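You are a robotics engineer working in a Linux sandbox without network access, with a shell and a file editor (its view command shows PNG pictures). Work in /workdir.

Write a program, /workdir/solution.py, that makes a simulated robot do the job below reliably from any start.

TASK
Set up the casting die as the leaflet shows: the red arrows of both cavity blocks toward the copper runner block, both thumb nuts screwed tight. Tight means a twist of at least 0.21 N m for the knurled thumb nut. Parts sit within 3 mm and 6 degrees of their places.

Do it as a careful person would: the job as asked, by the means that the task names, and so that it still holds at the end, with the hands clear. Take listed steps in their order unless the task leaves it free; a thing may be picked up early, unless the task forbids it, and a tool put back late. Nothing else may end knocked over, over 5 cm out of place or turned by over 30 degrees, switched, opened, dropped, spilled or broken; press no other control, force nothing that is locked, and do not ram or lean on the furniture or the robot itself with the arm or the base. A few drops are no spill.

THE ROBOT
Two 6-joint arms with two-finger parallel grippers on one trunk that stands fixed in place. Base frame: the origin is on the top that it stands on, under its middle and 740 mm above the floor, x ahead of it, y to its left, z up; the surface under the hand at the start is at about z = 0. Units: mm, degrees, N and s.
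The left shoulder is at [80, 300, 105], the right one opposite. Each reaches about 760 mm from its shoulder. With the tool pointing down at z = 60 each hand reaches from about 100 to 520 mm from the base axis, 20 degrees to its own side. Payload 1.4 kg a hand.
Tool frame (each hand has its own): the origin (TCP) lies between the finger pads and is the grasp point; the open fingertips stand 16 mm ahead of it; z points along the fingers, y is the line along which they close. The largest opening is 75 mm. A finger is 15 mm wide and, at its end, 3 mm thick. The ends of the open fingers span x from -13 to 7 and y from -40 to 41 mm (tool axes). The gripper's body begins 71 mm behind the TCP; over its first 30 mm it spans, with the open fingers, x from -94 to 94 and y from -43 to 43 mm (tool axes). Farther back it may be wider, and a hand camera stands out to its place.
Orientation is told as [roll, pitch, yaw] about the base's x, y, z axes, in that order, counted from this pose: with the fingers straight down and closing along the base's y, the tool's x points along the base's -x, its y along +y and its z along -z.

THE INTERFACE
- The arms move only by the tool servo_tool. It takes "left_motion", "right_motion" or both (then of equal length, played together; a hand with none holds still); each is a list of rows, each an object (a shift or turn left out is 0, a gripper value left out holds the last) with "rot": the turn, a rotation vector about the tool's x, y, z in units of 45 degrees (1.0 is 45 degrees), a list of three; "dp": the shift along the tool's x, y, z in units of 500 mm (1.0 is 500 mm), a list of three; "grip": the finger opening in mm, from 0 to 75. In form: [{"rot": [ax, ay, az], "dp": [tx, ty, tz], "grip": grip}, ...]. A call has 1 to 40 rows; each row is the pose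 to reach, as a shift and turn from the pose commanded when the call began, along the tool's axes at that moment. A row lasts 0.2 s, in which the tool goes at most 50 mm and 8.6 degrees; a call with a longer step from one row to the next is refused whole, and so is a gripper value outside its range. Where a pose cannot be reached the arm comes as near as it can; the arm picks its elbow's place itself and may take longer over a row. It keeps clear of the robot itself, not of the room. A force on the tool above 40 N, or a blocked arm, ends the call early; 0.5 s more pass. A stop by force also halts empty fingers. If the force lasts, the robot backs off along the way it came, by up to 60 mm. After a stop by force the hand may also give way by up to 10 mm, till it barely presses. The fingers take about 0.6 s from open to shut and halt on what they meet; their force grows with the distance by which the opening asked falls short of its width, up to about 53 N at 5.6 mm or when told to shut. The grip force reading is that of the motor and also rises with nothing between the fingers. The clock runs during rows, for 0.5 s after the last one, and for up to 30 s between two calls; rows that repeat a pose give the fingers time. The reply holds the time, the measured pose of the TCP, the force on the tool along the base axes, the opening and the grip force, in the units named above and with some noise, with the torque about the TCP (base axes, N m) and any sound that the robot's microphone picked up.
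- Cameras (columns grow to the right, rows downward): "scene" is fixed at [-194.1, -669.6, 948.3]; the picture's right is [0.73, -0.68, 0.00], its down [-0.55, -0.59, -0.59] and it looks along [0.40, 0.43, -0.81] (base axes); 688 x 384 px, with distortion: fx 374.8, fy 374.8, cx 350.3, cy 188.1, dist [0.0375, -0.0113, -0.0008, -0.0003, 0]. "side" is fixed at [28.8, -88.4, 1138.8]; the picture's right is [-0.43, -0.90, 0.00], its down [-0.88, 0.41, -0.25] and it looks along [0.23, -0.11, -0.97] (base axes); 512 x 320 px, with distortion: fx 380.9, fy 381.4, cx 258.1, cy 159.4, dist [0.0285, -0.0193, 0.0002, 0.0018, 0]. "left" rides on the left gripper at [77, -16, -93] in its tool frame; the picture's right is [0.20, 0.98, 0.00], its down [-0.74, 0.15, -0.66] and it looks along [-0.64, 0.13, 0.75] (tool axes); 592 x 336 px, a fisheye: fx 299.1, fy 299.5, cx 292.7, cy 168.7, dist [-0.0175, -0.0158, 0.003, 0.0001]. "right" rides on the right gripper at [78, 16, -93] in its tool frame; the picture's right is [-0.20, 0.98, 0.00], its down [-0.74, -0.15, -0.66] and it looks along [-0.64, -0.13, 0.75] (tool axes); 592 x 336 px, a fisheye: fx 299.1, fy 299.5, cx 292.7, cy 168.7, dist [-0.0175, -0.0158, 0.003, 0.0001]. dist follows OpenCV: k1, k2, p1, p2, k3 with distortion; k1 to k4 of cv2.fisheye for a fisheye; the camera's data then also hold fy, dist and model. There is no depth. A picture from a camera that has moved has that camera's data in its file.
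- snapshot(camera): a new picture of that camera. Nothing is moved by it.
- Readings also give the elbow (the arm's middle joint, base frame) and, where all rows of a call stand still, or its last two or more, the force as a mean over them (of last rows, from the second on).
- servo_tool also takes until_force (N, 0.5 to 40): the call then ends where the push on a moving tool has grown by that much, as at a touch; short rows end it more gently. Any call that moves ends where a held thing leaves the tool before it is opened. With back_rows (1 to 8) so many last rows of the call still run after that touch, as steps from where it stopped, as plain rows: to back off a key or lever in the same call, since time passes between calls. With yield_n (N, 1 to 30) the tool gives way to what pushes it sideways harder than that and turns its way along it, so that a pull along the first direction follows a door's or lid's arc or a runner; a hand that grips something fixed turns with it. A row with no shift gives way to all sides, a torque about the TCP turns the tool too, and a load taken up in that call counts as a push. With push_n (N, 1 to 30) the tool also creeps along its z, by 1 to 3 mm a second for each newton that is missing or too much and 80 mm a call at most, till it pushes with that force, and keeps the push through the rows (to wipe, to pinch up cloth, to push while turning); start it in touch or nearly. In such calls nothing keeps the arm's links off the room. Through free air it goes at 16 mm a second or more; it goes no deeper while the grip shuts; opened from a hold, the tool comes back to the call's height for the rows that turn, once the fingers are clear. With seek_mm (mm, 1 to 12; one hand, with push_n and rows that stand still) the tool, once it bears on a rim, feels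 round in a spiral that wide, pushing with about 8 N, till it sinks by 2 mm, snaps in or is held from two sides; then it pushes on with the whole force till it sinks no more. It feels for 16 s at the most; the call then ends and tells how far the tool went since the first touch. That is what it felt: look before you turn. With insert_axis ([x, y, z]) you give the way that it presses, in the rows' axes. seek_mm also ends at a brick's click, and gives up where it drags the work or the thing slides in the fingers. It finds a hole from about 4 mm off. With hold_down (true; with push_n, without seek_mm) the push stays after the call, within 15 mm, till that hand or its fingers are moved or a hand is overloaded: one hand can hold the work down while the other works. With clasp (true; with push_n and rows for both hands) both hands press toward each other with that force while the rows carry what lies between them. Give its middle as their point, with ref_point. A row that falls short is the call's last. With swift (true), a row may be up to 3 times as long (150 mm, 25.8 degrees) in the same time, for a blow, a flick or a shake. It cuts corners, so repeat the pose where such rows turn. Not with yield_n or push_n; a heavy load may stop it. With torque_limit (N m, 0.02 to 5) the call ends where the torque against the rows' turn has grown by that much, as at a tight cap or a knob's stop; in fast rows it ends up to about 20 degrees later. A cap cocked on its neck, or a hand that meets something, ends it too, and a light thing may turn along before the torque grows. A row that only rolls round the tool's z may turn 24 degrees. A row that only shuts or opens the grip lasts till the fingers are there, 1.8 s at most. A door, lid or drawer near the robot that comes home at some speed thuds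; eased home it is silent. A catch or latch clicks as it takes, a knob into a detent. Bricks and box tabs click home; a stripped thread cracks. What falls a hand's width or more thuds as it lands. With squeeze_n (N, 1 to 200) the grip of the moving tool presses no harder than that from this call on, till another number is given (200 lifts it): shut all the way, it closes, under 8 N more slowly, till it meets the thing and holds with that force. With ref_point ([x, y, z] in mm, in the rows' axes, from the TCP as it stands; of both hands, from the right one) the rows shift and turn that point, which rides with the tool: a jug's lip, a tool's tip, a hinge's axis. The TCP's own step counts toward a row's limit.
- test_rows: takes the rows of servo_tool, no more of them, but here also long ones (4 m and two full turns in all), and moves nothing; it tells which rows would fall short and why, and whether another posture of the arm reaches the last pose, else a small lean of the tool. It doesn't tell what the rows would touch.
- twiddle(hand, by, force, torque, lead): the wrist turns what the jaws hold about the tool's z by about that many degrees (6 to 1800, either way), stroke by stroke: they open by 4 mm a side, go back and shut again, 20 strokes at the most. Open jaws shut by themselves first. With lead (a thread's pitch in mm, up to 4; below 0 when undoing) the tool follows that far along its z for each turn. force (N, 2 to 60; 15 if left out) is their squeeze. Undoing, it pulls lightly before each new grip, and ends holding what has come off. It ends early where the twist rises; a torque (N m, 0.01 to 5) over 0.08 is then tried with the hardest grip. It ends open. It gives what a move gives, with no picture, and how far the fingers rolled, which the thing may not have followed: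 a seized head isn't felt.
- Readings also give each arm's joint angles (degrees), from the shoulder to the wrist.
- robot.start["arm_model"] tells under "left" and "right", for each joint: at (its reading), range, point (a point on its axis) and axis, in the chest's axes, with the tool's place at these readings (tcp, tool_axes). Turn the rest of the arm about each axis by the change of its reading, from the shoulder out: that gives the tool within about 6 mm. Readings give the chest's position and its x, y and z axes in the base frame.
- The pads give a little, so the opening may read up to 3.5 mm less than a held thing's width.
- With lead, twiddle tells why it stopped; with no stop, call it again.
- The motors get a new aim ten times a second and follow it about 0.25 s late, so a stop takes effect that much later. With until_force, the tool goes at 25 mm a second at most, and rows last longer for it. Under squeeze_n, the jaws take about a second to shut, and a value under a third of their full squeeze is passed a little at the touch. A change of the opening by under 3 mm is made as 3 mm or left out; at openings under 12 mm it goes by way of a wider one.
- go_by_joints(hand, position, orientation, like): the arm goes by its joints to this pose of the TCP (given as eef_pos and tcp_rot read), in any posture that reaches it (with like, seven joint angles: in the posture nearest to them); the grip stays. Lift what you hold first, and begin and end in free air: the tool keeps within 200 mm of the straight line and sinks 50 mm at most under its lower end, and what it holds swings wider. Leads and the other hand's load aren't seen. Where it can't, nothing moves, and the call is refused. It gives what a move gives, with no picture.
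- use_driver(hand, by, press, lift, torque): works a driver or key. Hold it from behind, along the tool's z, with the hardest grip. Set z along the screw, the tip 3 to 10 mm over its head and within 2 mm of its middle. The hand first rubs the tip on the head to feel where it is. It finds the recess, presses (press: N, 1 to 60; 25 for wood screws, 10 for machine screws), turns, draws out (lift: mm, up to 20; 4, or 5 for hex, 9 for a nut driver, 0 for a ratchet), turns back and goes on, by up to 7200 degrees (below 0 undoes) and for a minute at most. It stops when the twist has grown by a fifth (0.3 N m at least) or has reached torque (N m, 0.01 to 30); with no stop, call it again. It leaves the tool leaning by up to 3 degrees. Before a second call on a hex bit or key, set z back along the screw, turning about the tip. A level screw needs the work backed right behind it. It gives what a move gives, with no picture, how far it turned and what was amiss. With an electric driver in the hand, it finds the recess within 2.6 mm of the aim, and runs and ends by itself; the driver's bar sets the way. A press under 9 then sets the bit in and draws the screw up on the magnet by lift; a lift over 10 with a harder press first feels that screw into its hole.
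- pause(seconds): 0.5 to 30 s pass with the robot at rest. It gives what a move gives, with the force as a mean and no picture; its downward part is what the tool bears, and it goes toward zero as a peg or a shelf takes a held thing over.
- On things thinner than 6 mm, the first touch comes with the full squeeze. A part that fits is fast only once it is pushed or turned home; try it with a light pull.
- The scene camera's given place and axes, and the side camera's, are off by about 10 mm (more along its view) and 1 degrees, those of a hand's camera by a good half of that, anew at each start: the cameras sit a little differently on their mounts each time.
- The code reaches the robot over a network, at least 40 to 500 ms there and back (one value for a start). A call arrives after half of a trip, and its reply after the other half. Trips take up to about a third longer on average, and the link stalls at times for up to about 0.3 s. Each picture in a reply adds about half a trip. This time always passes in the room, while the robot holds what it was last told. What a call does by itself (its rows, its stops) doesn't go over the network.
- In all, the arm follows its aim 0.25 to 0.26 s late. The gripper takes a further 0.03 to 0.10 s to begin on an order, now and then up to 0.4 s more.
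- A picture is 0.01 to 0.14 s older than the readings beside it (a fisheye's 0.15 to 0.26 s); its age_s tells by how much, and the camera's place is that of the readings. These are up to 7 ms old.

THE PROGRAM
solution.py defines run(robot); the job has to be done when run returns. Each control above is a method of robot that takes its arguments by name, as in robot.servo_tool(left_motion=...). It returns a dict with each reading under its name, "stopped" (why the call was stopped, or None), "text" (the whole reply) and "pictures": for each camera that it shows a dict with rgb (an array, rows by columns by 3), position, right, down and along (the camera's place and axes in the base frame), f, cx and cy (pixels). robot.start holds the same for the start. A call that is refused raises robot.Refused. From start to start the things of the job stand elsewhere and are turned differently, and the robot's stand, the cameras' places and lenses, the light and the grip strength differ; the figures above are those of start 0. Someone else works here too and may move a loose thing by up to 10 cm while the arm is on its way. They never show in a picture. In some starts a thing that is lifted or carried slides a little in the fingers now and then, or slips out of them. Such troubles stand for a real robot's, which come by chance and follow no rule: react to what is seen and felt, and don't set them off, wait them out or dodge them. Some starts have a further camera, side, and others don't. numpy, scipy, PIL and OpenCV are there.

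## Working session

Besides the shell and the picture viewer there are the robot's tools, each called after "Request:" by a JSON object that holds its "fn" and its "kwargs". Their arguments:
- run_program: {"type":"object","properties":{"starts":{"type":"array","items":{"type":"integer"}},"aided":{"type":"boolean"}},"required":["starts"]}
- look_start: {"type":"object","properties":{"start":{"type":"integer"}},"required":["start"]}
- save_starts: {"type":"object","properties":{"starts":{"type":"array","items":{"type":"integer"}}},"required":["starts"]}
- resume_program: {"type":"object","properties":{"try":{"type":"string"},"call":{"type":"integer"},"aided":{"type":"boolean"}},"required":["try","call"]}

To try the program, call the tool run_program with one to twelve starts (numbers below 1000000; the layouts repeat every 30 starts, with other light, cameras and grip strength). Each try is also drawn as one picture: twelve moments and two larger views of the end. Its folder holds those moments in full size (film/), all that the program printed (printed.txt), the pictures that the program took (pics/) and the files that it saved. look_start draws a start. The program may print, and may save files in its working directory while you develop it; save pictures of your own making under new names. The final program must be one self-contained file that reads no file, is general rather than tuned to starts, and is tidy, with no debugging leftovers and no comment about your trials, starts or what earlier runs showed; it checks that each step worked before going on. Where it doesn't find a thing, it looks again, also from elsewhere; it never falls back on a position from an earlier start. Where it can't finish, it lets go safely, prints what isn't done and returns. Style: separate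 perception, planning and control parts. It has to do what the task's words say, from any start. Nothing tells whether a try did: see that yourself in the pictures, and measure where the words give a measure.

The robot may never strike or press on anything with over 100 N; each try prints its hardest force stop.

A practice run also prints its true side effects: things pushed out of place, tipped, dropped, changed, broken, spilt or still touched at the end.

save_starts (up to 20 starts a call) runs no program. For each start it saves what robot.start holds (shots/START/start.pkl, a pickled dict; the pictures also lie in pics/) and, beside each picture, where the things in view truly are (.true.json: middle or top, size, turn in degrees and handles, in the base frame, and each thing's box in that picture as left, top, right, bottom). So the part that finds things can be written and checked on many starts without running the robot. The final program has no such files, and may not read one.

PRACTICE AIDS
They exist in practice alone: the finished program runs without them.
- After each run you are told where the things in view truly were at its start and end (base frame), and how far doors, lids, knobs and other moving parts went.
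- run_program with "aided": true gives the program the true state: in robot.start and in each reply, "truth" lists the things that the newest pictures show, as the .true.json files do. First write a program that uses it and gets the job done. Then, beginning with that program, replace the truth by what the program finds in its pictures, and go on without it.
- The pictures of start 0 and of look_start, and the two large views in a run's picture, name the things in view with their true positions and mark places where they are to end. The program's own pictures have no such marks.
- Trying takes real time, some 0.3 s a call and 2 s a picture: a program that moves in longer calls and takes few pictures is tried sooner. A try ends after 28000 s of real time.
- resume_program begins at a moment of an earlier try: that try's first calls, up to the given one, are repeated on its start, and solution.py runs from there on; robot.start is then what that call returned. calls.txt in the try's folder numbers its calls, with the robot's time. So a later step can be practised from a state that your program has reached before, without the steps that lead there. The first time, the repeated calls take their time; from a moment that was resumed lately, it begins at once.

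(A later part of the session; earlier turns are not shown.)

```bash
cd /workdir && cat src/00_head.py src/10_geometry.py src/20_chain.py src/22_shapes.py src/24_kinds.py src/26_die.py
```

```text
"""Sets up the casting die as the leaflet shows, with two soft-jointed arms and their hand cameras.

The file has these parts:
  geometry    poses and twists
  models      the shapes of the parts and of the hand, the arm's kinematics
  perception  finding things in pictures; one filter that holds their places and the arms' errors
  planning    grasps, free paths and places to put a part down
  control     moving the arms in spite of their friction, gripping, fitting and screwing
  job         the leaflet's steps, each one checked

Units are mm, degrees and N. Poses are 4 x 4 matrices; a twist is a shift and a rotation vector.
"""
import contextlib
import itertools
import re
from dataclasses import dataclass, replace
from functools import cached_property, lru_cache

import cv2
import numpy as np
from scipy.spatial import ConvexHull
from scipy.spatial.distance import cdist
from scipy.spatial.transform import Rotation


class Trouble(Exception):
    """A step did not go as planned; `lost` is a body whose place is no longer known."""

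    def __init__(self, message, lost=None):
        super().__init__(message)
        self.lost = lost


class Stuck(Trouble):
    """A trouble that another try would not mend."""
# ======================================================================================
# Geometry
# ======================================================================================

RAD = np.pi / 180
TOOL_DOWN = np.diag([-1.0, 1.0, -1.0, 1.0])


def shift(x=0.0, y=0.0, z=0.0):
    pose = np.eye(4)
    pose[:3, 3] = x, y, z
    return pose


def turn(x=0.0, y=0.0, z=0.0):
    pose = np.eye(4)
    pose[:3, :3] = cv2.Rodrigues(np.array([x, y, z], float) * RAD)[0]
    return pose


def flat(x, y, yaw, z=0.0):
    return shift(x, y, z) @ turn(z=yaw)


def from_twist(twist):
    pose = turn(*twist[3:])
    pose[:3, 3] = twist[:3]
    return pose


def to_twist(pose):
    return np.concatenate([pose[:3, 3], Rotation.from_matrix(pose[:3, :3]).as_rotvec(degrees=True)])


def from_axes(position, axes):
    pose = shift(*position)
    pose[:3, :3] = Rotation.from_matrix(np.array(axes, float).T).as_matrix()
    return pose


def inverse(pose):
    result = np.eye(4)
    result[:3, :3] = pose[:3, :3].T
    result[:3, 3] = -pose[:3, :3].T @ pose[:3, 3]
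    return result


def apply(pose, points):
    return np.asarray(points, float) @ pose[:3, :3].T + pose[:3, 3]


def skew(v):
    return np.array([[0, -v[2], v[1]], [v[2], 0, -v[0]], [-v[1], v[0], 0]])


def adjoint(pose):
    """The matrix that tells a twist given in the frame `pose` in that frame's parent."""
    result = np.zeros((6, 6))
    result[:3, :3] = result[3:, 3:] = pose[:3, :3]
    result[:3, 3:] = skew(pose[:3, 3]) @ pose[:3, :3] * RAD
    return result


def yaw_of(pose):
    return np.arctan2(pose[1, 0], pose[0, 0]) / RAD


def tilt_of(pose):
    return np.arccos(np.clip(pose[2, 2], -1, 1)) / RAD


def wrap(angle, period=360.0):
    return (angle + period / 2) % period - period / 2


def length(vector):
    return float(np.linalg.norm(vector))


def heading(angle):
    return np.array([np.cos(angle * RAD), np.sin(angle * RAD)])


def tool_attitude(yaw, pitch):
    """The tool pointing down, then tipped about its closing line; below 0 it points ahead."""
    return turn(z=yaw) @ turn(y=pitch) @ TOOL_DOWN
# ======================================================================================
# Models: the arm
# ======================================================================================

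MOVING_JOINTS = [0, 1, 3, 4, 5, 6]


class Chain:
    """An arm's nominal kinematics."""

    def __init__(self, start, side):
        model = start["arm_model"][side]
        chest = np.array([0.0, 0.0, start["chest position"][2]])
        self.rest = np.array(model["at"])[MOVING_JOINTS]
        self.limits = np.array(model["range"])[MOVING_JOINTS]
        self.points = np.array(model["point"])[MOVING_JOINTS] + chest
        axes = np.array(model["axis"])[MOVING_JOINTS]
        self.axes = axes / np.linalg.norm(axes, axis=1, keepdims=True)
        self.tool = from_axes(model["tcp"] + chest, model["tool_axes"])
        self.foot = np.append(self.points[0, :2], 0.0)
        self.screws = np.hstack([np.cross(self.points, self.axes), self.axes])
        self.generators = np.zeros((6, 4, 4))
        for generator, screw in zip(self.generators, self.screws):
            generator[:3, :3], generator[:3, 3] = skew(screw[3:]), screw[:3]
        self.squares = self.generators @ self.generators

    def links(self, joints):
        """How far each link is displaced from where it is at the rest angles."""
        angles = ((joints - self.rest) * RAD)[:, None, None]
        steps = np.eye(4) + np.sin(angles) * self.generators + (1 - np.cos(angles)) * self.squares
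        return np.array(list(itertools.accumulate(steps, np.matmul)))

    def pose(self, joints):
        return self.links(joints)[-1] @ self.tool

    def forward(self, joints):
        """The tool's pose, and the twist that a degree of each joint gives it (base frame)."""
        links = self.links(joints)
        axes = np.einsum("jab,jb->ja", links[:, :3, :3], self.axes)
        x, y, z = (np.einsum("jab,jb->ja", links[:, :3, :3], self.points) + links[:, :3, 3]).T
        u, v, w = axes.T
        moments = np.array([y * w - z * v, z * u - x * w, x * v - y * u])
        return links[-1] @ self.tool, np.vstack([moments * RAD, axes.T])

    def spine(self, joints):
        """Points along the links from the shoulder to the wrist."""
        links = self.links(joints)
        knots = (np.einsum("jab,jb->ja", links[:, :3, :3], self.points) + links[:, :3, 3])[1:]
        return np.vstack([np.linspace(a, b, count) for a, b, count in zip(knots, knots[1:], (7, 7, 3, 2))])

    def slack(self, joints):
        """How far the joints are from their limits."""
        return min((joints - self.limits[:, 0]).min(), (self.limits[:, 1] - joints).min())

    def bearing(self, point):
        return np.arctan2(point[1] - self.foot[1], point[0] - self.foot[0]) / RAD

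    def radius(self, point):
        return length(point[:2] - self.foot[:2])

    def guess(self, target):
        bearing = self.bearing(target[:3, 3])
        roll = wrap(yaw_of(target @ turn(z=90)) - 90 - bearing)
        reach = self.radius(target[:3, 3]) - 250
        return np.array([bearing * self.axes[0, 2], 10 + reach / 5, 105 - reach / 4, 65, 90, roll * self.axes[5, 2]])

    def solve(self, target, seed=None, forward=None, margin=4.0):
        """The joint angles that bring the tool to `target`, or None."""
        joints = self.guess(target) if seed is None else np.array(seed, float)
        weights = np.array([1, 1, 1, 3, 3, 3.0])
        for _ in range(25):
            pose, twists = (forward or self.forward)(joints)
            error = to_twist(inverse(pose) @ target) * weights
            if np.abs(error).max() < 0.01:
                return joints if self.slack(joints) > margin else None
            jacobian = adjoint(inverse(pose)) @ twists * weights[:, None]
            step = np.linalg.solve(jacobian.T @ jacobian + 0.002 * np.eye(6), jacobian.T @ error)
            joints = joints + step * min(1.0, 30 / np.abs(step).max())
        return None

    def steps(self, start, end, stride=36.0):
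        """The straight way between two postures, in steps of at most `stride` and a sixth of that in degrees."""
        poses = [self.pose(joints) for joints in np.linspace(start, end, 5)]
        twists = np.array([to_twist(inverse(a) @ b) for a, b in zip(poses, poses[1:])])
        pace = 4 * max(np.linalg.norm(twists[:, :3], axis=1).max(), 6 * np.linalg.norm(twists[:, 3:], axis=1).max())
        return np.linspace(start, end, 2 + int(pace / stride))[1:]

    def polar(self, bearing, radius, height, roll=0.0, pitch=0.0):
        """A tool pose told from the arm's foot."""
        return shift(*(self.foot[:2] + radius * heading(bearing)), height) @ tool_attitude(bearing + roll, pitch)
# ======================================================================================
# Models: the parts and the hand
# ======================================================================================


class Shape:
    """Edges to match in pictures, and convex solids that hide edges and stand in the way."""

    def __init__(self):
        self.points, self.tangents = np.zeros((0, 3)), np.zeros((0, 3))
        self.flanks = np.zeros((0, 5))
        self.solids, self.pieces = [], []
        self.corners = np.zeros((0, 3))

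    def line(self, start, end, spacing=2.5):
        start, end = np.array(start, float), np.array(end, float)
        count = max(2, round(length(end - start) / spacing))
        points = start + np.outer((np.arange(count) + 0.5) / count, end - start)
        self.points = np.vstack([self.points, points])
        self.tangents = np.vstack([self.tangents, np.tile((end - start) / length(end - start), (count, 1))])

    def loop(self, corners, spacing=2.5):
        for start, end in zip(corners, corners[1:] + corners[:1]):
            self.line(start, end, spacing)

    def rectangle(self, x0, x1, half_width, z, spacing=2.5):
        self.loop([(x0, -half_width, z), (x1, -half_width, z), (x1, half_width, z), (x0, half_width, z)], spacing)

    def circle(self, radius, z, x=0.0, y=0.0):
        angles = np.linspace(0, 2 * np.pi, max(12, round(radius * 2.5)), endpoint=False)
        cos, sin, zero = np.cos(angles), np.sin(angles), np.zeros(len(angles))
        self.points = np.vstack([self.points, np.column_stack([x + radius * cos, y + radius * sin, zero + z])])
        self.tangents = np.vstack([self.tangents, np.column_stack([-sin, cos, zero])])

    def solid(self, corners):
        self.solids.append(np.unique(ConvexHull(corners).equations.round(5), axis=0))
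        self.pieces.append(np.array(corners, float))
        self.corners = np.vstack([self.corners, corners])

    def box(self, x0, x1, y0, y1, z0, z1):
        self.solid(list(itertools.product((x0, x1), (y0, y1), (z0, z1))))

    def block(self, half_length, half_width, height, spacing=2.5):
        """The twelve edges of a block."""
        self.rectangle(-half_length, half_length, half_width, height, spacing)
        self.rectangle(-half_length, half_length, half_width, 0, spacing * 1.5)
        for x, y in itertools.product((-half_length, half_length), (-half_width, half_width)):
            self.line((x, y, 0), (x, y, height), spacing)

    def frame(self, half_length, half_width, slot_length, slot_width, z0, z1):
        """The four solid walls round a slot."""
        for side in (1, -1):
            self.box(side * slot_length, side * half_length, -half_width, half_width, z0, z1)
            self.box(-half_length, half_length, side * slot_width, side * half_width, z0, z1)

    def drum(self, radius, z0, z1, x=0.0, y=0.0, top_radius=None):
        """A solid of revolution, whose outline in a picture depends on where it is seen from."""
        top_radius = top_radius or radius
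        count = max(2, round((z1 - z0) / 3))
        for share in (np.arange(count) + 0.5) / count:
            flank = (x, y, z0 + (z1 - z0) * share, radius + (top_radius - radius) * share,
                     (top_radius - radius) / (z1 - z0))
            self.flanks = np.vstack([self.flanks, flank])
        self.solid([(*(r * heading(angle) + (x, y)), z)
                    for angle in range(0, 360, 24) for r, z in ((radius, z0), (top_radius, z1))])

    def edges(self, eye):
        """Points and directions of the edges and outlines that are in sight from `eye`."""
        x, y, z, radius, slope = self.flanks.T
        toward = np.arctan2(eye[1] - y, eye[0] - x)
        aside = np.arccos(np.clip((radius + slope * (eye[2] - z)) / np.hypot(eye[0] - x, eye[1] - y), -1, 1))
        points, tangents = [self.points], [self.tangents]
        for angle in (toward + aside, toward - aside):
            cos, sin = np.cos(angle), np.sin(angle)
            points.append(np.column_stack([x + radius * cos, y + radius * sin, z]))
            tangents.append(np.column_stack([slope * cos, slope * sin, np.ones(len(z))]))
        points, tangents = np.vstack(points), np.vstack(tangents)
        seen = ~self.hides(points, eye)
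        return points[seen], tangents[seen]

    def hides(self, points, eye, grown=-0.15):
        hidden = np.zeros(len(points), bool)
        for planes in self.solids:
            outside = points @ planes[:, :3].T + planes[:, 3] - grown
            rate = (eye - points) @ planes[:, :3].T
            crossing = -outside / np.where(np.abs(rate) < 1e-9, 1e-9, rate)
            enters = np.where(rate < 0, crossing, 0).max(axis=1).clip(0)
            leaves = np.where(rate >= 0, crossing, 1).min(axis=1).clip(None, 1)
            hidden |= enters < leaves
        return hidden

    def distance(self, points):
        """A lower bound of each point's distance from the solids; below 0 inside."""
        return np.min([(points @ planes[:, :3].T + planes[:, 3]).max(axis=1) for planes in self.solids], axis=0)

    @cached_property
    def probes(self):
        """Points spread over the solids' surfaces."""
        points = [self.corners]
        for corners in self.pieces:
            for a, b in {tuple(sorted(pair)) for face in ConvexHull(corners).simplices
                         for pair in itertools.combinations(face, 2)}:
                points.append(np.linspace(corners[a], corners[b], 2 + int(length(corners[a] - corners[b]) / 9)))
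        points = np.vstack(points)
        return points[np.unique(np.round(points / 5), axis=0, return_index=True)[1]]

    @cached_property
    def bounds(self):
        return self.corners.min(axis=0), self.corners.max(axis=0)

    def nearest(self, points, limit):
        """The least distance of these points from the solids, or `limit` if that is less."""
        near = points[np.all((points > self.bounds[0] - limit) & (points < self.bounds[1] + limit), axis=1)]
        return min(limit, self.distance(near).min()) if len(near) else limit


STUD_X, STUD_TOP, PILLAR_X = 97.0, 90.0, 120.0
STAND_HOLES, STAND_FLOOR = (-85.0, -35.0, 35.0, 85.0), 4.0


def bolster_shape():
    shape = Shape()
    shape.block(135, 45, 22, spacing=5)
    shape.rectangle(-84.85, 84.85, 25.4, 22, spacing=4)
    shape.rectangle(-14.45, 14.45, 25.4, 10, spacing=5)
    shape.frame(135, 45, 84.85, 25.4, 0, 22)
    shape.box(-135, 135, -45, 45, 0, 10)
    for side in (1, -1):
        shape.rectangle(side * 14.45, side * 84.85, 25.4, 16, spacing=5)
        shape.box(side * 14.45, side * 84.85, -45, 45, 0, 16)
        shape.circle(5.3, 22, x=side * PILLAR_X)
        shape.drum(3.9, 22, STUD_TOP - 1, x=side * STUD_X)
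    return shape


def stand_shape():
    shape = Shape()
    shape.block(110, 26, 22, spacing=5)
    shape.box(-110, 110, -26, 26, 0, 22)
    return shape


def plate_shape():
    shape = Shape()
    shape.block(132, 26, 12, spacing=5)
    shape.box(-132, 132, -26, 26, 0, 12)
    shape.circle(8.2, 12)
    for side in (1, -1):
        shape.circle(5.3, 12, x=side * PILLAR_X)
        shape.circle(4.8, 12, x=side * STUD_X)
    return shape


def copper_shape():
    shape = Shape()
    shape.block(14, 25, 38)
    shape.circle(4.6, 38)
    shape.box(-14, 14, -25, 25, 0, 38)
    return shape


ARROW_SPOTS = np.array([[28.0, 16.5, 20.0], [28.0, -16.5, 20.0]])


def cavity_shape():
    shape = Shape()
    shape.block(34.9, 24.7, 20)
    shape.rectangle(-19, 19, 8, 17.8)
    shape.frame(34.9, 24.7, 19, 8, 0, 17.8)
    shape.frame(34.9, 24.7, 25, 16, 0, 20)
    shape.box(-34.9, 34.9, -24.7, 24.7, 0, 12)
    return shape


def core_shape():
    shape = Shape()
    shape.rectangle(-18.7, 18.7, 7.7, 0)
    shape.rectangle(-18.7, 18.7, 7.7, 17.5)
    shape.rectangle(-17.2, 17.2, 6.2, 19)
    for x, y in itertools.product((-18.7, 18.7), (-7.7, 7.7)):
        shape.line((x, y, 0), (x, y, 17.5))
    shape.solid([(sx * x, sy * y, z) for sx in (1, -1) for sy in (1, -1)
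                 for x, y, z in ((18.7, 7.7, 0), (18.7, 7.7, 17.5), (17.2, 6.2, 19))])
    return shape


def cover_shape():
    shape = Shape()
    shape.block(34.55, 24.9, 12)
    shape.rectangle(-19.2, 19.2, 8.2, 12)
    shape.rectangle(-19.2, 19.2, 8.2, 0)
    shape.frame(34.55, 24.9, 19.2, 8.2, 0, 12)
    return shape


def turned_shape(steps, bore):
    """A round part from its steps (radius, foot, top, radius at the top) and the radius of its mouth."""
    shape = Shape()
    for radius, z0, z1, top_radius in steps:
        shape.drum(radius, z0, z1, top_radius=top_radius)
    for radius, z in {(r, z) for r0, z0, z1, r1 in steps for r, z in ((r0, z0), (r1, z1))}:
        shape.circle(radius, z)
    if bore:
        shape.circle(bore, steps[-1][2])
    return shape


OPEN, FINGERTIP = 75.0, 15.7
FINGER_BACK = np.array([[6.67, 2.88, 15.36], [6.81, 7.55, -11.87], [6.91, 25.95, -56.09]])
FINGER_PAD = np.array([[6.58, 0.05, 15.75], [-4.35, -0.04, 15.6], [-17.18, 0.02, 1.8], [-72.06, 3.55, -59.98]])


def finger_shape(gap, eye):
    """The two fingers in the tool's frame, with the edges of their outlines as seen from `eye`."""
    shape = Shape()
    for side in (1, -1):
        back, pad = ((points + (0, gap / 2, 0)) * (1, side, 1) for points in (FINGER_BACK, FINGER_PAD))
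        outline = [*back[::-1], *(pad if side * eye[1] < gap / 2 - 4 else pad[:1])]
        for start, end in zip(outline, outline[1:]):
            shape.line(start + (end - start) * 0.05, end - (end - start) * 0.05, spacing=4)
        for corners in ([(6.7, 3, FINGERTIP), (-4.4, 3, FINGERTIP), (6.8, 7.6, -12), (-30, 7.6, -12)],
                        [(6.8, 7.6, -12), (-30, 7.6, -12), (7, 27, -55), (7, 27, -70), (-80, 27, -70)]):
            corners = np.vstack([corners, np.array(corners) * (1, 0, 1)])
            shape.solid((corners + (0, gap / 2, 0)) * (1, side, 1))
    shape.box(-94, 20, -70, 70, -101, -68)
    return shape


@lru_cache
def hand_shape(gap):
    """The fingers, the gripper's body and its camera."""
    shape = Shape()
    for corners in finger_shape(gap, (0, 0, 0)).pieces[:-1]:
        shape.solid(corners)
    shape.box(-94, 20, -50, 50, -140, -71)
    shape.box(20, 36, -40, 40, -140, -76)
    shape.solid([(x, y, z) for y in (-32, 32) for x, z in ((20, -140), (20, -110), (84, -81), (102, -99), (86, -118))])
    return shape


def mast_shape():
    shape = Shape()
    shape.drum(60, 0, 60)
    shape.drum(42, 60, 115)
    shape.solid([(*(30 * heading(angle) + (x, 0)), z) for angle in range(0, 360, 45) for x, z in ((0, 115), (-120, 600))])
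    return shape


def trunk_shape(feet):
    """The robot's mast and the feet of its arms."""
    shape = mast_shape()
    for x, y, _ in feet:
        shape.box(x - 36, x + 36, y - 100, y + 100, 0, 6)
        shape.drum(36, 0, 120, x, y)
    return shape
@dataclass(eq=False)
class Kind:
    """A sort of thing on the bench. Its frame is at the middle of its foot, x along the die."""
    name: str
    shape: Shape
    count: int
    colour: str
    size: tuple
    period: float                # the turn about z after which it looks the same; 0 if it is round
    weight: float = 0.0
    grip_height: float = 0.0     # where the pads take it, above its foot
    bite: float = 0.0            # how far the fingertips reach past that point
    closings: tuple = (0,)       # the turns of the hand in which it can be taken; 0 closes along its y
    rests: tuple = ((0, 0),)     # the tilts about y and x in which it may lie
    least_support: float = 0.4   # the share of its edges that a picture has to bear out

    @property
    def round(self):
        return self.period == 0

    @property
    def middle(self):
        return np.array([0, 0, self.size[2] / 2])

    def equivalents(self, pose):
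        """The poses that look the same as this one."""
        return [pose @ turn(z=angle) for angle in np.arange(0, 360, self.period or 15)]

    def resting(self, rest, x, y, yaw, floor=0.0):
        """Its pose when it lies in one of its rests (tilts about y and x), its middle over x, y."""
        attitude = turn(z=yaw) @ turn(y=rest[0]) @ turn(x=rest[1]) @ shift(*-self.middle)
        return shift(x, y, floor - apply(attitude, self.shape.corners)[:, 2].min()) @ attitude


BOLSTER = Kind("bolster", bolster_shape(), 1, "grey", (270, 90, 22), 180)
STAND = Kind("pin stand", stand_shape(), 1, "brown", (220, 52, 22), 180)
PLATE = Kind("clamp plate", plate_shape(), 1, "blue", (264, 52, 12), 180, 5.0, 7.5, 4.5)
COPPER = Kind("copper runner block", copper_shape(), 1, "copper", (28, 50, 38), 180, 5.0, 29, 9, (0, 90))
CAVITY = Kind("cavity block", cavity_shape(), 2, "pale", (69.8, 49.4, 20), 360, 5.2, 14.5, 5, (0, 180))
CORE = Kind("slot core", core_shape(), 2, "brass", (37.4, 15.4, 19), 180, 0.9, 14, 4, (0, 90))
COVER = Kind("cover block", cover_shape(), 2, "dark", (69.1, 49.8, 12), 180, 2.6, 7.5, 4)
PILLAR = Kind("guide pillar", turned_shape([(4, 0, 2, 5), (5, 2, 60, 5), (5, 60, 62, 4)], 0), 2, "pale", (10, 10, 62), 0, 0.4, 52, 8,
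              least_support=0.33)
BUSH = Kind("sprue bush", turned_shape([(7, 0, 11.5, 7), (13.7, 11.5, 24, 13.7)], 9.7), 1, "brass",
            (27.4, 27.4, 24), 0, 0.5, 18.5, 3.5, rests=((0, 0), (90, 0), (60, 0)))
CONE = Kind("pouring cone", turned_shape([(8.3, 0, 12, 8.3), (20.7, 20.7, 36, 20.7)], 17.2), 1, "pale",
            (41.4, 41.4, 36), 0, 0.5, 29, 7, rests=((0, 0), (90, 0), (59, 0)))
WASHER = Kind("thick washer", turned_shape([(9.9, 0, 11.7, 9.9)], 4.5), 2, "pale", (19.8, 19.8, 12), 0, 0.2, 7.5, 4,
              least_support=0.37)
NUT = Kind("thumb nut", turned_shape([(7.5, 0, 5, 7.5), (14.7, 5, 14, 14.7)], 4.4), 2, "brass",
           (29, 29, 14), 0, 0.5, 9, 5.5)

LANDMARKS = (BOLSTER, PLATE, STAND)
LOOSE = (COPPER, CAVITY, CORE, COVER, BUSH, CONE, WASHER, NUT)
# ======================================================================================
# Models: the die
# ======================================================================================


@dataclass
class Stage:
    """A moment of fitting a part, told in the frame of its seat."""
    place: tuple
    lean: tuple = (0, 0)         # how far its sides toward x and y are lowered, in degrees
    push: tuple = (0, 0, 0)
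    stay: int = 0
    ceiling: float = np.inf      # a part that is still higher than this afterwards is caught on something

    @property
    def pose(self):
        return shift(*self.place) @ turn(-self.lean[1], self.lean[0])

    def mapped(self, matrix, lean_share):
        return replace(self, place=(*matrix @ self.place[:2], self.place[2]), lean=lean_share * matrix @ self.lean,
                       push=(*matrix @ self.push[:2], self.push[2]))


def entry(height, lean, slide, back=2.0):
    """The fits are close and have no lead-in. So the part comes down leaning and a little short of its
    place, its low edge dips in, and it is slid on till the walls have lined it up."""
    return [Stage((*-back * np.sign(slide), height - 3.5), lean, stay=1),
            Stage((0, 0, height - 2), lean, (*slide, -2.5), 6)]


def upright(height, slide=(0, 0)):
    return [Stage((0, 0, height), (0, 0), (*slide, -2.5), 2, height + 3.5)]


def home(ceiling=1.8):
    return [Stage((0, 0, 0), (0, 0), (0, 0, -5), 4, ceiling)]


def centred():
    """The end of a loose fit, where nothing but the hand keeps the part in the middle."""
    return home(np.inf) + [Stage((0, 0, 0), (0, 0), (0, 0, -0.7), 4, 3)]


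EITHER_SIDE = [np.diag([1, y]) for y in (1, -1)]
ANY_CORNER = [np.diag([x, y]) for x in (1, -1) for y in (1, -1)]
ANY_WAY = [turn(z=angle)[:2, :2] for angle in range(0, 360, 45)]


@dataclass(eq=False)
class Seat:
    """A part's place on the bolster. Its x points toward the middle of the die."""
    kind: Kind
    x: float
    z: float
    lane: list                   # points that lead down to just over the die
    stages: list
    variants: list               # the mirrorings and turns in which the stages can be played
    body: object = None

    @property
    def pose(self):
        return flat(self.x, 0, 180 if self.x > 0 else 0, self.z)


def leaflet():
    """The steps of the leaflet after the bolster, each with the seats that it fills."""
    def pair(kind, x, *more):
        return [Seat(kind, x, *more), Seat(kind, -x, *more)]

    against_copper = [Stage((0, -2, 11), (0, 5), (1, 0, 0), 2), Stage((0, -2, 5), (0, 5), (1, 0, -1.5)),
                      Stage((0, 0, 4), (0, 5), (0.7, 2, -2.5), 6)]
    onto_stud = entry(30, (-12, 0), (1.0, 0), 2.0) + upright(24, (0.5, 0))
    return [
        [Seat(COPPER, 0, 10, [(0, 0, 40), (0, 0, 22)],
              entry(12, (8, 5), (0.5, 2)) + entry(6, (8, 1), (2, 0.5), 1.0) + upright(1, (1, 0)) + home(), ANY_CORNER)],
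        pair(CAVITY, 49.5, 16, [(14, 0, 56), (-4, 0, 44), (-4, 0, 17)], against_copper + upright(1) + home(), EITHER_SIDE),
        pair(CORE, 49.5, 28, [(0, 0, 38), (0, 0, 18)],
             entry(5.8, (4, 10), (1.3, 1.3), 1.5) + upright(1, (0.5, 0.5)) + home(), ANY_CORNER),
        pair(COVER, 49.5, 36, [(9, 0, 34), (0, 0, 22)], [Stage((-0.5, 0, 9), (-3.5, 0), (0, 0, -2), 4)] + home(), EITHER_SIDE[:1]),
        pair(PILLAR, PILLAR_X, 6, [(-10, 0, 42), (0, 0, 26)],
             entry(16, (10, 0), (1.0, 0), 2.0) + upright(10, (0.5, 0)) + home(4), ANY_WAY),
        [Seat(PLATE, 0, 48, [(0, 0, 62), (0, 0, 52)],
              entry(42, (0, -9), (0, 2), 1.5) + upright(34, (0, 0.7)) + upright(15) + home(), EITHER_SIDE)],
        [Seat(BUSH, 0, 48, [(0, 0, 45), (0, 0, 21)], entry(12, (8, 0), (0.7, 0), 1.0) + upright(5) + centred(), ANY_WAY)],
        [Seat(CONE, 0, 65, [(0, 0, 38), (0, 0, 17)], entry(7, (6, 0), (0.7, 0), 1.0) + upright(1) + centred(), ANY_WAY)],
        pair(WASHER, STUD_X, 60, [(0, 0, 50), (0, 0, 39)], onto_stud + centred(), ANY_WAY),
        pair(NUT, STUD_X, 72, [(0, 0, 38), (0, 0, 27)], entry(18, (-10, 0), (1.0, 0), 2.0) + upright(12) + upright(6.5), ANY_WAY),
    ]
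```

```bash
cd /workdir && cat src/30_picture.py src/32_match.py src/34_world.py
```

```text
# ======================================================================================
# Perception: pictures
# ======================================================================================


def camera_pose(data):
    return from_axes(data["position"], [data["right"], data["down"], data["along"]])


class Picture:
    """A picture of a hand's fisheye camera, with the arm's posture when it was taken."""

    def __init__(self, data, side, posture, gap):
        self.side, self.posture, self.gap = side, posture, gap
        self.focal, self.centre = np.array([data["f"], data["fy"]]), np.array([data["cx"], data["cy"]])
        self.lens = data["dist"]
        self.rgb = data["rgb"].astype(np.float32)
        self.height, self.width = self.rgb.shape[:2]
        self.light = (self.rgb / 255) ** 2.2
        self.tone = cv2.GaussianBlur(np.sqrt(self.rgb + 10) * 20, (0, 0), 0.6)
        self.rim = np.ones((self.height, self.width), np.uint8)
        cv2.circle(self.rim, tuple(self.centre.astype(int).tolist()), 298, 0, -1)
        self.rim[:3] = self.rim[-3:] = self.rim[:, :3] = self.rim[:, -3:] = 1
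        self.blind = self.rim > 0
        self.shown = {}

    def bend(self, angle):
        square = np.minimum(angle * angle, 2.2)
        return 1 + square * (self.lens[0] + square * (self.lens[1] + square * (self.lens[2] + square * self.lens[3])))

    def project(self, points):
        aside = np.hypot(points[..., 0], points[..., 1]) + 1e-9
        angle = np.arctan2(aside, points[..., 2])
        return points[..., :2] * (angle * self.bend(angle) / aside)[..., None] * self.focal + self.centre

    def rays(self, pixels):
        offsets = (np.asarray(pixels, float) - self.centre) / self.focal
        angle = bent = np.linalg.norm(offsets, axis=-1) + 1e-9
        for _ in range(6):
            angle = bent / self.bend(angle)
        return np.concatenate([offsets * (np.sin(angle) / bent)[..., None], np.cos(angle)[..., None]], axis=-1)

    def sample(self, image, pixels, method=cv2.INTER_LINEAR):
        return cv2.remap(image, pixels.astype(np.float32), None, method, borderMode=cv2.BORDER_REPLICATE)

    def lookup(self, image, pixels):
        columns, rows = np.moveaxis(np.round(pixels).astype(int), -1, 0)
        return image[rows.clip(0, self.height - 1), columns.clip(0, self.width - 1)]

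    def shows(self, pixels):
        return ~self.lookup(self.blind, pixels)

    def silhouette(self, shape, view):
        """The pixels that a shape covers."""
        mask = np.zeros_like(self.rim)
        for corners in shape.pieces:
            points = apply(view, corners)
            rays = points[:, :2] / np.maximum(points[:, 2:], 5)
            outline = points[ConvexHull(rays).vertices]
            shares = np.linspace(0, 1, 8, endpoint=False)[None, :, None]
            outline = outline[:, None] * (1 - shares) + np.roll(outline, -1, axis=0)[:, None] * shares
            cv2.fillPoly(mask, [np.round(self.project(outline.reshape(-1, 3)) * 8).astype(np.int32)], 1, shift=3)
        return mask

    def colours(self, grey):
        """Masks of the colours, told against the bench's wood; `grey` marks pixels known to be grey."""
        red, green, blue = np.moveaxis(np.log(cv2.GaussianBlur(self.rgb, (0, 0), 0.8) + 6), -1, 0)
        warmth, tint = red - blue, green - (red + blue) / 2
        neutral = np.median(warmth[grey])
        wood = ~self.blind & (np.abs(warmth - neutral - 0.35) < 0.17) & (green > 4.3)
        if wood.sum() < 500:
            wood = ~self.blind
        warmth, tint, light = (channel - np.median(channel[wood]) for channel in (warmth, tint, green))
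        cool, warm = warmth < -0.15, warmth > 0.22
        grey = cool & (warmth > -0.8)
        masks = {
            "wood": ~cool & ~warm & (np.abs(tint) < 0.04) & (light > -0.9) & (light < 0.45),
            "blue": warmth < -0.8,
            "grey": grey,
            "pale": grey & (light > -0.55),
            "dark": (cool | (light < -1.0)) & ~warm & (light < -0.3) & (warmth > -0.95),
            "brown": ~cool & (tint < -0.04) & (light < -0.3) & (warmth < 0.45),
            "copper": warm & (tint < 0.1 * warmth),
            "brass": warm & (tint > 0.1 * warmth),
            "red": (tint < -0.12) & (warmth > 0),
        }
        glint = (self.rgb[..., 0] > 225) & (light > 0.3)
        for metal in ("brass", "copper"):
            masks[metal] = grown_into(masks[metal], glint | (~cool & (tint > 0.04) & (metal == "brass")))
        return {name: mask & ~self.blind for name, mask in masks.items()}


def grown_into(mask, more):
    """The mask with those patches of `more` that touch it."""
    _, labels = cv2.connectedComponents(cv2.dilate((mask | more).astype(np.uint8), np.ones((3, 3))))
    return np.isin(labels, np.unique(labels[mask])) & (cv2.morphologyEx(
        (mask | more).astype(np.uint8), cv2.MORPH_CLOSE, np.ones((3, 3))) > 0)
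# ======================================================================================
# Perception: matching a shape to a picture's edges
# ======================================================================================


@dataclass
class Match:
    """A shape's pose in the camera's frame, and how well the picture bears it out."""
    view: np.ndarray
    information: np.ndarray
    pull: np.ndarray
    support: float
    seen: float
    count: int


class Edges:
    """The edges of a shape that a picture shows, and how they move with the shape's pose."""

    def __init__(self, picture, shape, view, blockers):
        self.picture = picture
        points, tangents = shape.edges(inverse(view)[:3, 3])
        total = len(points)
        seen = picture.shows(picture.project(apply(view, points)))
        for other, other_view in blockers:
            if seen.any():
                relative = apply(inverse(other_view) @ view, points[seen])
                seen[seen] = ~other.hides(relative, inverse(other_view)[:3, 3], grown=-0.3)
        points, tangents = points[seen], tangents[seen]
        self.count, self.seen = len(points), len(points) / max(total, 1)
        self.pixels = picture.project(apply(view, points))
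        slopes = np.stack([picture.project(apply(view, points + step)) - self.pixels for step in np.eye(3) * 0.1], 2) * 10
        along = np.einsum("nij,nj->ni", slopes, tangents)
        stretch = np.linalg.norm(along, axis=1) + 1e-9
        self.along = along / stretch[:, None]
        self.across = self.along[:, ::-1] * (1, -1)
        gradient = np.einsum("ni,nij->nj", self.across, slopes)
        self.jacobian = np.hstack([gradient, np.cross(points, gradient) * RAD])
        self.tolerance = np.hypot(0.62, 0.22 * np.linalg.norm(gradient, axis=1))
        self.worth = np.clip(stretch * 2.5 / 4, 0, 1)

    def profiles(self, image, steps, offsets=0.0):
        across = (np.reshape(offsets, (-1, 1)) + steps)[..., None] * self.across[:, None]
        return sum(self.picture.sample(image, (self.pixels + k * self.along)[:, None] + across, cv2.INTER_CUBIC)
                   for k in (-1, 0, 1)) / 3

    def strengths(self, reach):
        """How much each place across each edge looks like an edge, in half pixels."""
        steps = np.arange(-np.ceil(reach) - 1, np.ceil(reach) + 1.25, 0.5)
        profile = self.profiles(self.picture.tone, steps)
        contrast = np.linalg.norm(profile[:, 2:] - profile[:, :-2], axis=2) / 3 ** 0.5
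        peaks = (contrast[:, 1:-1] >= contrast[:, 2:]) & (contrast[:, 1:-1] > contrast[:, :-2])
        return steps[2:-2], np.where(peaks, contrast[:, 1:-1] ** 2 / (contrast[:, 1:-1] ** 2 + 6.0 ** 2), 0)

    def nearest(self, reach):
        """The offset and the strength of the likeliest edge; it is centred in linear light."""
        steps, strengths = self.strengths(reach)
        best = (strengths * np.exp(-0.5 * (steps / (0.6 * reach)) ** 2)).argmax(axis=1)
        offsets, fine = steps[best], np.arange(-2.5, 2.75, 0.5)
        profile = self.profiles(self.picture.light, fine, offsets)
        rise = profile[:, 2:] - profile[:, :-2]
        rise = np.maximum((rise * rise[:, 4:5]).sum(axis=2), 0) ** 2
        centre = np.zeros(self.count)
        for _ in range(3):
            weights = rise * np.exp(-0.5 * ((fine[1:-1] - centre[:, None]) / 1.3) ** 2)
            centre = weights @ fine[1:-1] / (weights.sum(axis=1) + 1e-20)
        return offsets + centre, strengths[np.arange(self.count), best]

    def spread(self, covariance):
        """How many pixels the edges may be off."""
        return np.sqrt(np.percentile(np.einsum("ni,ij,nj->n", self.jacobian, covariance, self.jacobian), 90))

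    def search(self, covariance, most=24.0):
        """The twist that lays the most edges on edges, by narrowing down a cloud of guesses."""
        random = np.random.default_rng(0)
        reach = min(most, 3 * self.spread(covariance) + 2)
        steps, strengths = self.strengths(reach)
        root, stiffness = np.linalg.cholesky(covariance), np.linalg.inv(covariance)
        guesses = random.normal(size=(1200, 6)) @ root.T
        for tolerance in np.geomspace(max(reach / 5, 1.0), 0.7, 5):
            near = np.exp(-0.5 * ((steps[:, None] - steps) / tolerance) ** 2)
            scores = np.pad((strengths[:, :, None] * near.astype(np.float32)).max(axis=1), ((0, 0), (1, 1)))
            places = np.round((guesses @ self.jacobian.T - steps[0]) * 2 + 1).astype(int).clip(0, len(steps) + 1)
            merit = scores[np.arange(self.count), places] @ self.worth / self.worth.sum()
            merit -= 0.004 * np.einsum("ni,ij,nj->n", guesses, stiffness, guesses)
            best = guesses[np.argsort(-merit)[:50]]
            scatter = np.linalg.cholesky(0.5 * np.cov(best.T) + 1e-4 * covariance)
            guesses = np.vstack([best, np.repeat(best, 15, axis=0) + random.normal(size=(750, 6)) @ scatter.T])
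        return best[0]


def match_shape(picture, shape, expected, covariance, blockers=(), start=None, within=None):
    """Fits a shape that is expected at a pose in the camera's frame; None if too little of it shows.

    With `start` no search is needed; `within` says that the outline is right to so many pixels.
    """
    covariance = covariance + np.eye(6) * 1e-4
    view = expected if start is None else start
    edges = Edges(picture, shape, view, blockers)
    if edges.count < 12:
        return None
    stiffness = np.linalg.inv(covariance)
    doubt = covariance
    if within:
        doubt = np.linalg.inv(stiffness + edges.jacobian.T @ edges.jacobian / edges.count / within ** 2)
    if start is None and edges.spread(doubt) > 0.9:
        view = view @ from_twist(edges.search(doubt))
    for reach in (3.0, 2.0, 2.0):
        edges = Edges(picture, shape, view, blockers)
        if edges.count < 12:
            return None
        offsets, strengths = edges.nearest(reach)
        prior, step = to_twist(inverse(view) @ expected), np.zeros(6)
        for _ in range(4):
            misfit = offsets - edges.jacobian @ step
            weights = edges.worth * strengths / (1 + (misfit / (reach / 4)) ** 2) ** 2
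            weights = weights / edges.tolerance ** 2 / (1 + weights.sum() / 150)
            information = edges.jacobian.T @ (edges.jacobian * weights[:, None])
            pull = edges.jacobian.T @ (weights * offsets)
            step = np.linalg.solve(information + stiffness, pull + stiffness @ prior)
        view = view @ from_twist(step)
    support = (strengths * np.exp(-0.5 * (misfit / edges.tolerance) ** 2)) @ edges.worth / edges.worth.sum()
    return Match(view, information, pull - information @ step, support, edges.seen, edges.count)
# ======================================================================================
# Perception: the filter
# ======================================================================================

SIDES = ("left", "right")
FRICTION_LAG = np.array([0.35, 0.95, 1.0, 0.6, 0.65, 0.6])

# What keeps an arm's true pose from its readings: (mean, standard deviation) of six numbers each.
ARM_ERRORS = {
    "offset": (0, [1.7, 0.7, 0.7, 2.8, 2, 2.8]),
    "base": ([0, 0, -1, 0, -0.9, 0], [2, 2, 3, 0.4, 0.5, 0.7]),
    "mount": (0, [3.5, 3.5, 8, 0.4, 0.4, 0.4]),
    "backlash": ([-0.13, -0.02, 0, -0.03, -0.16, -0.25], [0.04, 0.02, 0.02, 0.04, 0.05, 0.08]),
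    "sag": ([0, 0.8, 0.5, 4, 4, 4], [0.01, 0.5, 0.5, 2, 2, 2]),
    "play": (0, [0.06, 0.03, 0.03, 0.07, 0.09, 0.13]),
}
MODEL_DOUBT = np.diag(np.square([0.15, 0.15, 0.2, 0.2, 0.2, 0.1]))
ON_BENCH = np.array([10, 10, 0.1, 0.1, 0.1, 6])
SLID = np.array([4.0, 0.4, 4.0, 1.5, 10.0, 1.5])
IN_STAND = np.array([0.7, 0.7, 0.3, 1.2, 1.2, 0.1])


def opposite(side):
    return SIDES[side == "left"]


def doubt_about(kind, pose, deviation, axes=None):
    """The covariance of a pose that may shift along and turn about given axes through the thing's middle."""
    frame = np.eye(4) if axes is None else axes.copy()
    frame[:3, 3] = apply(pose, kind.middle)
    spread = adjoint(inverse(pose) @ frame) * deviation
    return spread @ spread.T


class Body:
    """A thing whose pose is followed. It rests on the bench (no parent), on a body or in a hand (a side)."""

    def __init__(self, kind, slot):
        self.kind, self.slot = kind, slot
        self.parent, self.origin = None, np.eye(4)
        self.fitted = False
        self.arrow_votes = 0


class World:
    """A Kalman filter over the errors of both arms and the poses of all bodies."""

    def __init__(self, chains, mounts):
        self.chains, self.mounts = chains, mounts
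        self.mean, self.covariance = np.zeros(0), np.zeros((0, 0))
        self.errors = {side: {name: self.allot(*prior) for name, prior in ARM_ERRORS.items()} for side in SIDES}
        self.trunk = trunk_shape([chain.foot for chain in chains.values()])
        self.postures = {}
        self.bodies = []
        self.fingers = {side: Body(None, self.allot(0, 0.3)) for side in SIDES}
        for side, fingers in self.fingers.items():
            fingers.parent = side

    def allot(self, mean, deviation):
        slot = slice(len(self.mean), len(self.mean) + 6)
        self.mean, self.covariance = np.pad(self.mean, (0, 6)), np.pad(self.covariance, (0, 6))
        self.reset(slot, mean, np.diag(np.ones(6) * np.square(deviation)))
        return slot

    def reset(self, slot, mean, covariance):
        self.mean[slot] = mean
        self.covariance[slot] = self.covariance[:, slot] = 0
        self.covariance[slot, slot] = covariance

    def add(self, kind, pose, parent=None, deviation=ON_BENCH):
        body = Body(kind, self.allot(0, 1))
        self.bodies.append(body)
        self.put(body, pose, parent, deviation)
        return body

    def put(self, body, pose, parent=None, deviation=ON_BENCH, axes=None):
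        """Starts a body afresh at a pose in the base frame; `deviation` is along the base's axes or `axes`."""
        body.parent, body.origin = parent, inverse(self.frame(parent)[0]) @ pose
        self.reset(body.slot, 0, doubt_about(body.kind, pose, deviation, axes))

    def shake(self, body, deviation):
        """Allows that a body has moved a little."""
        self.covariance[body.slot, body.slot] += doubt_about(body.kind, self.pose(body), deviation)

    def flip(self, body):
        """Turns a body's frame half round about its z."""
        change = np.eye(len(self.mean))
        change[body.slot, body.slot] = adjoint(turn(z=180))
        body.origin = body.origin @ turn(z=180)
        self.mean, self.covariance = change @ self.mean, change @ self.covariance @ change.T

    def of_kind(self, kind):
        return [body for body in self.bodies if body.kind is kind]

    def missing(self, kinds):
        return [kind for kind in kinds if len(self.of_kind(kind)) < kind.count]

    def lose(self, body):
        """Stops following a body; its origin keeps where it was last."""
        self.put(body, self.pose(body))
        self.bodies.remove(body)

    def set_posture(self, side, joints, lag):
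        """Tells where an arm is now. The play in its joints is partly kept over a short move."""
        if side in self.postures:
            kept = np.exp(-np.abs(joints - self.postures[side][0]) / 1.5)
            slot, scale = self.errors[side]["play"], np.ones(len(self.mean))
            scale[slot] = kept
            self.mean *= scale
            self.covariance *= np.outer(scale, scale)
            self.covariance[slot, slot] += np.diag((1 - kept ** 2) * np.square(ARM_ERRORS["play"][1]))
        self.postures[side] = (np.array(joints), np.clip(lag / FRICTION_LAG, -1, 1))

    def true_forward(self, side, joints, lag=0.0):
        """The tool's true pose at these readings, and the twists of the joints."""
        return self.tool_at(side, joints, lag)[:2]

    def solve(self, side, target, seed=None, margin=3.0):
        """The readings at which the tool truly is at `target`, or None."""
        chain = self.chains[side]
        if seed is None:
            seed = chain.solve(target, margin=-12) if chain.radius(target[:3, 3]) < 720 else None
        return None if seed is None else chain.solve(target, seed, lambda joints: self.true_forward(side, joints), margin)

    def tool_at(self, side, joints, lag):
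        chain, errors = self.chains[side], {name: self.mean[slot] for name, slot in self.errors[side].items()}
        pose, twists = chain.forward(joints)
        x, y, _ = apply(pose, (-30, 0, -90))
        levers = -(twists[2] / RAD + twists[3] * y - twists[4] * x) / 1000
        pose, twists = chain.forward(joints + errors["offset"] + errors["backlash"] * lag + errors["sag"] * levers
                                     + errors["play"])
        base = shift(*chain.foot) @ from_twist(errors["base"]) @ shift(*-chain.foot)
        return base @ pose, adjoint(base) @ twists, levers

    def frame(self, owner):
        """The pose of the bench, a hand or a body, and its twists for a change of each number in the filter."""
        slopes = np.zeros((6, len(self.mean)))
        if owner is None:
            return np.eye(4), slopes
        if owner in SIDES:
            (joints, lag), slots = self.postures[owner], self.errors[owner]
            pose, twists, levers = self.tool_at(owner, joints, lag)
            slopes[:, slots["offset"]] = slopes[:, slots["play"]] = twists
            slopes[:, slots["backlash"]], slopes[:, slots["sag"]] = twists * lag, twists * levers
            slopes[:, slots["base"]] = adjoint(shift(*self.chains[owner].foot))
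            return pose, slopes
        pose, slopes = self.frame(owner.parent)
        return self.chained(pose @ owner.origin, slopes, owner.slot)

    def chained(self, pose, slopes, slot):
        moved = pose @ from_twist(self.mean[slot])
        pivot = pose.copy()
        pivot[:3, 3] = moved[:3, 3]
        slopes[:, slot] = adjoint(pivot)
        return moved, slopes

    def pose(self, owner):
        return self.frame(owner)[0]

    def camera(self, side):
        pose, slopes = self.frame(side)
        return self.chained(pose @ self.mounts[side], slopes, self.errors[side]["mount"])

    def view(self, side, body):
        """A body's pose in a camera's frame, and its slopes in the body's own frame."""
        (camera, camera_slopes), (pose, slopes) = self.camera(side), self.frame(body)
        return inverse(camera) @ pose, adjoint(inverse(pose)) @ (slopes - camera_slopes)

    def leeway(self, side, body):
        """What may put a body well off where a camera expects it: it slid in the hand, or the joints played."""
        more = np.zeros_like(self.covariance)
        if body.parent == side and body.kind:
            more[body.slot, body.slot] = doubt_about(body.kind, self.pose(body), SLID, self.pose(side))
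        else:
            slot = self.errors[side]["play"]
            more[slot, slot] = np.diag(np.square(ARM_ERRORS["play"][1])) * 49
        return more

    def expect(self, side, body, leeway=0.0):
        """A body's pose in a camera's frame and its covariance, with a share of the leeway."""
        view, slopes = self.view(side, body)
        return view, slopes @ (self.covariance + leeway ** 2 * self.leeway(side, body)) @ slopes.T

    def expect_at(self, side, kind, pose):
        """Like `expect`, for a thing that is not followed yet."""
        camera, slopes = self.camera(side)
        slopes = adjoint(inverse(pose)) @ slopes
        return inverse(camera) @ pose, slopes @ self.covariance @ slopes.T + doubt_about(kind, pose, ON_BENCH)

    def make_room_for(self, side, body, match):
        """Allows as much of the leeway as a match needs; False if even all of it can't explain the match."""
        for share in (0, 0.3, 0.6, 1):
            view, covariance = self.expect(side, body, share)
            urge = match.pull + match.information @ to_twist(inverse(view) @ match.view)
            spread = match.information + match.information @ (covariance + MODEL_DOUBT) @ match.information
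            if urge @ np.linalg.solve(spread + 1e-3 * np.eye(6), urge) < (16 if share < 1 else 30):
                self.covariance += share ** 2 * self.leeway(side, body)
                return True
        return False

    def absorb(self, side, body, match):
        """Takes a match in, as an iterated Kalman step, unless it is too surprising."""
        if not self.make_room_for(side, body, match):
            return False
        before = self.mean.copy()
        for _ in range(3):
            view, slopes = self.view(side, body)
            shared = self.covariance @ slopes.T
            gain = shared @ np.linalg.inv(np.eye(6) + match.information @ slopes @ shared)
            misfit = to_twist(inverse(match.view) @ view) + slopes @ (before - self.mean)
            self.mean = before + gain @ (match.pull - match.information @ misfit)
        self.covariance -= gain @ match.information @ shared.T
        self.covariance = (self.covariance + self.covariance.T) / 2
        return True

    def loosen(self, factor):
        """Forgets some of what was learnt, so that new pictures count for more."""
        self.covariance *= factor
```

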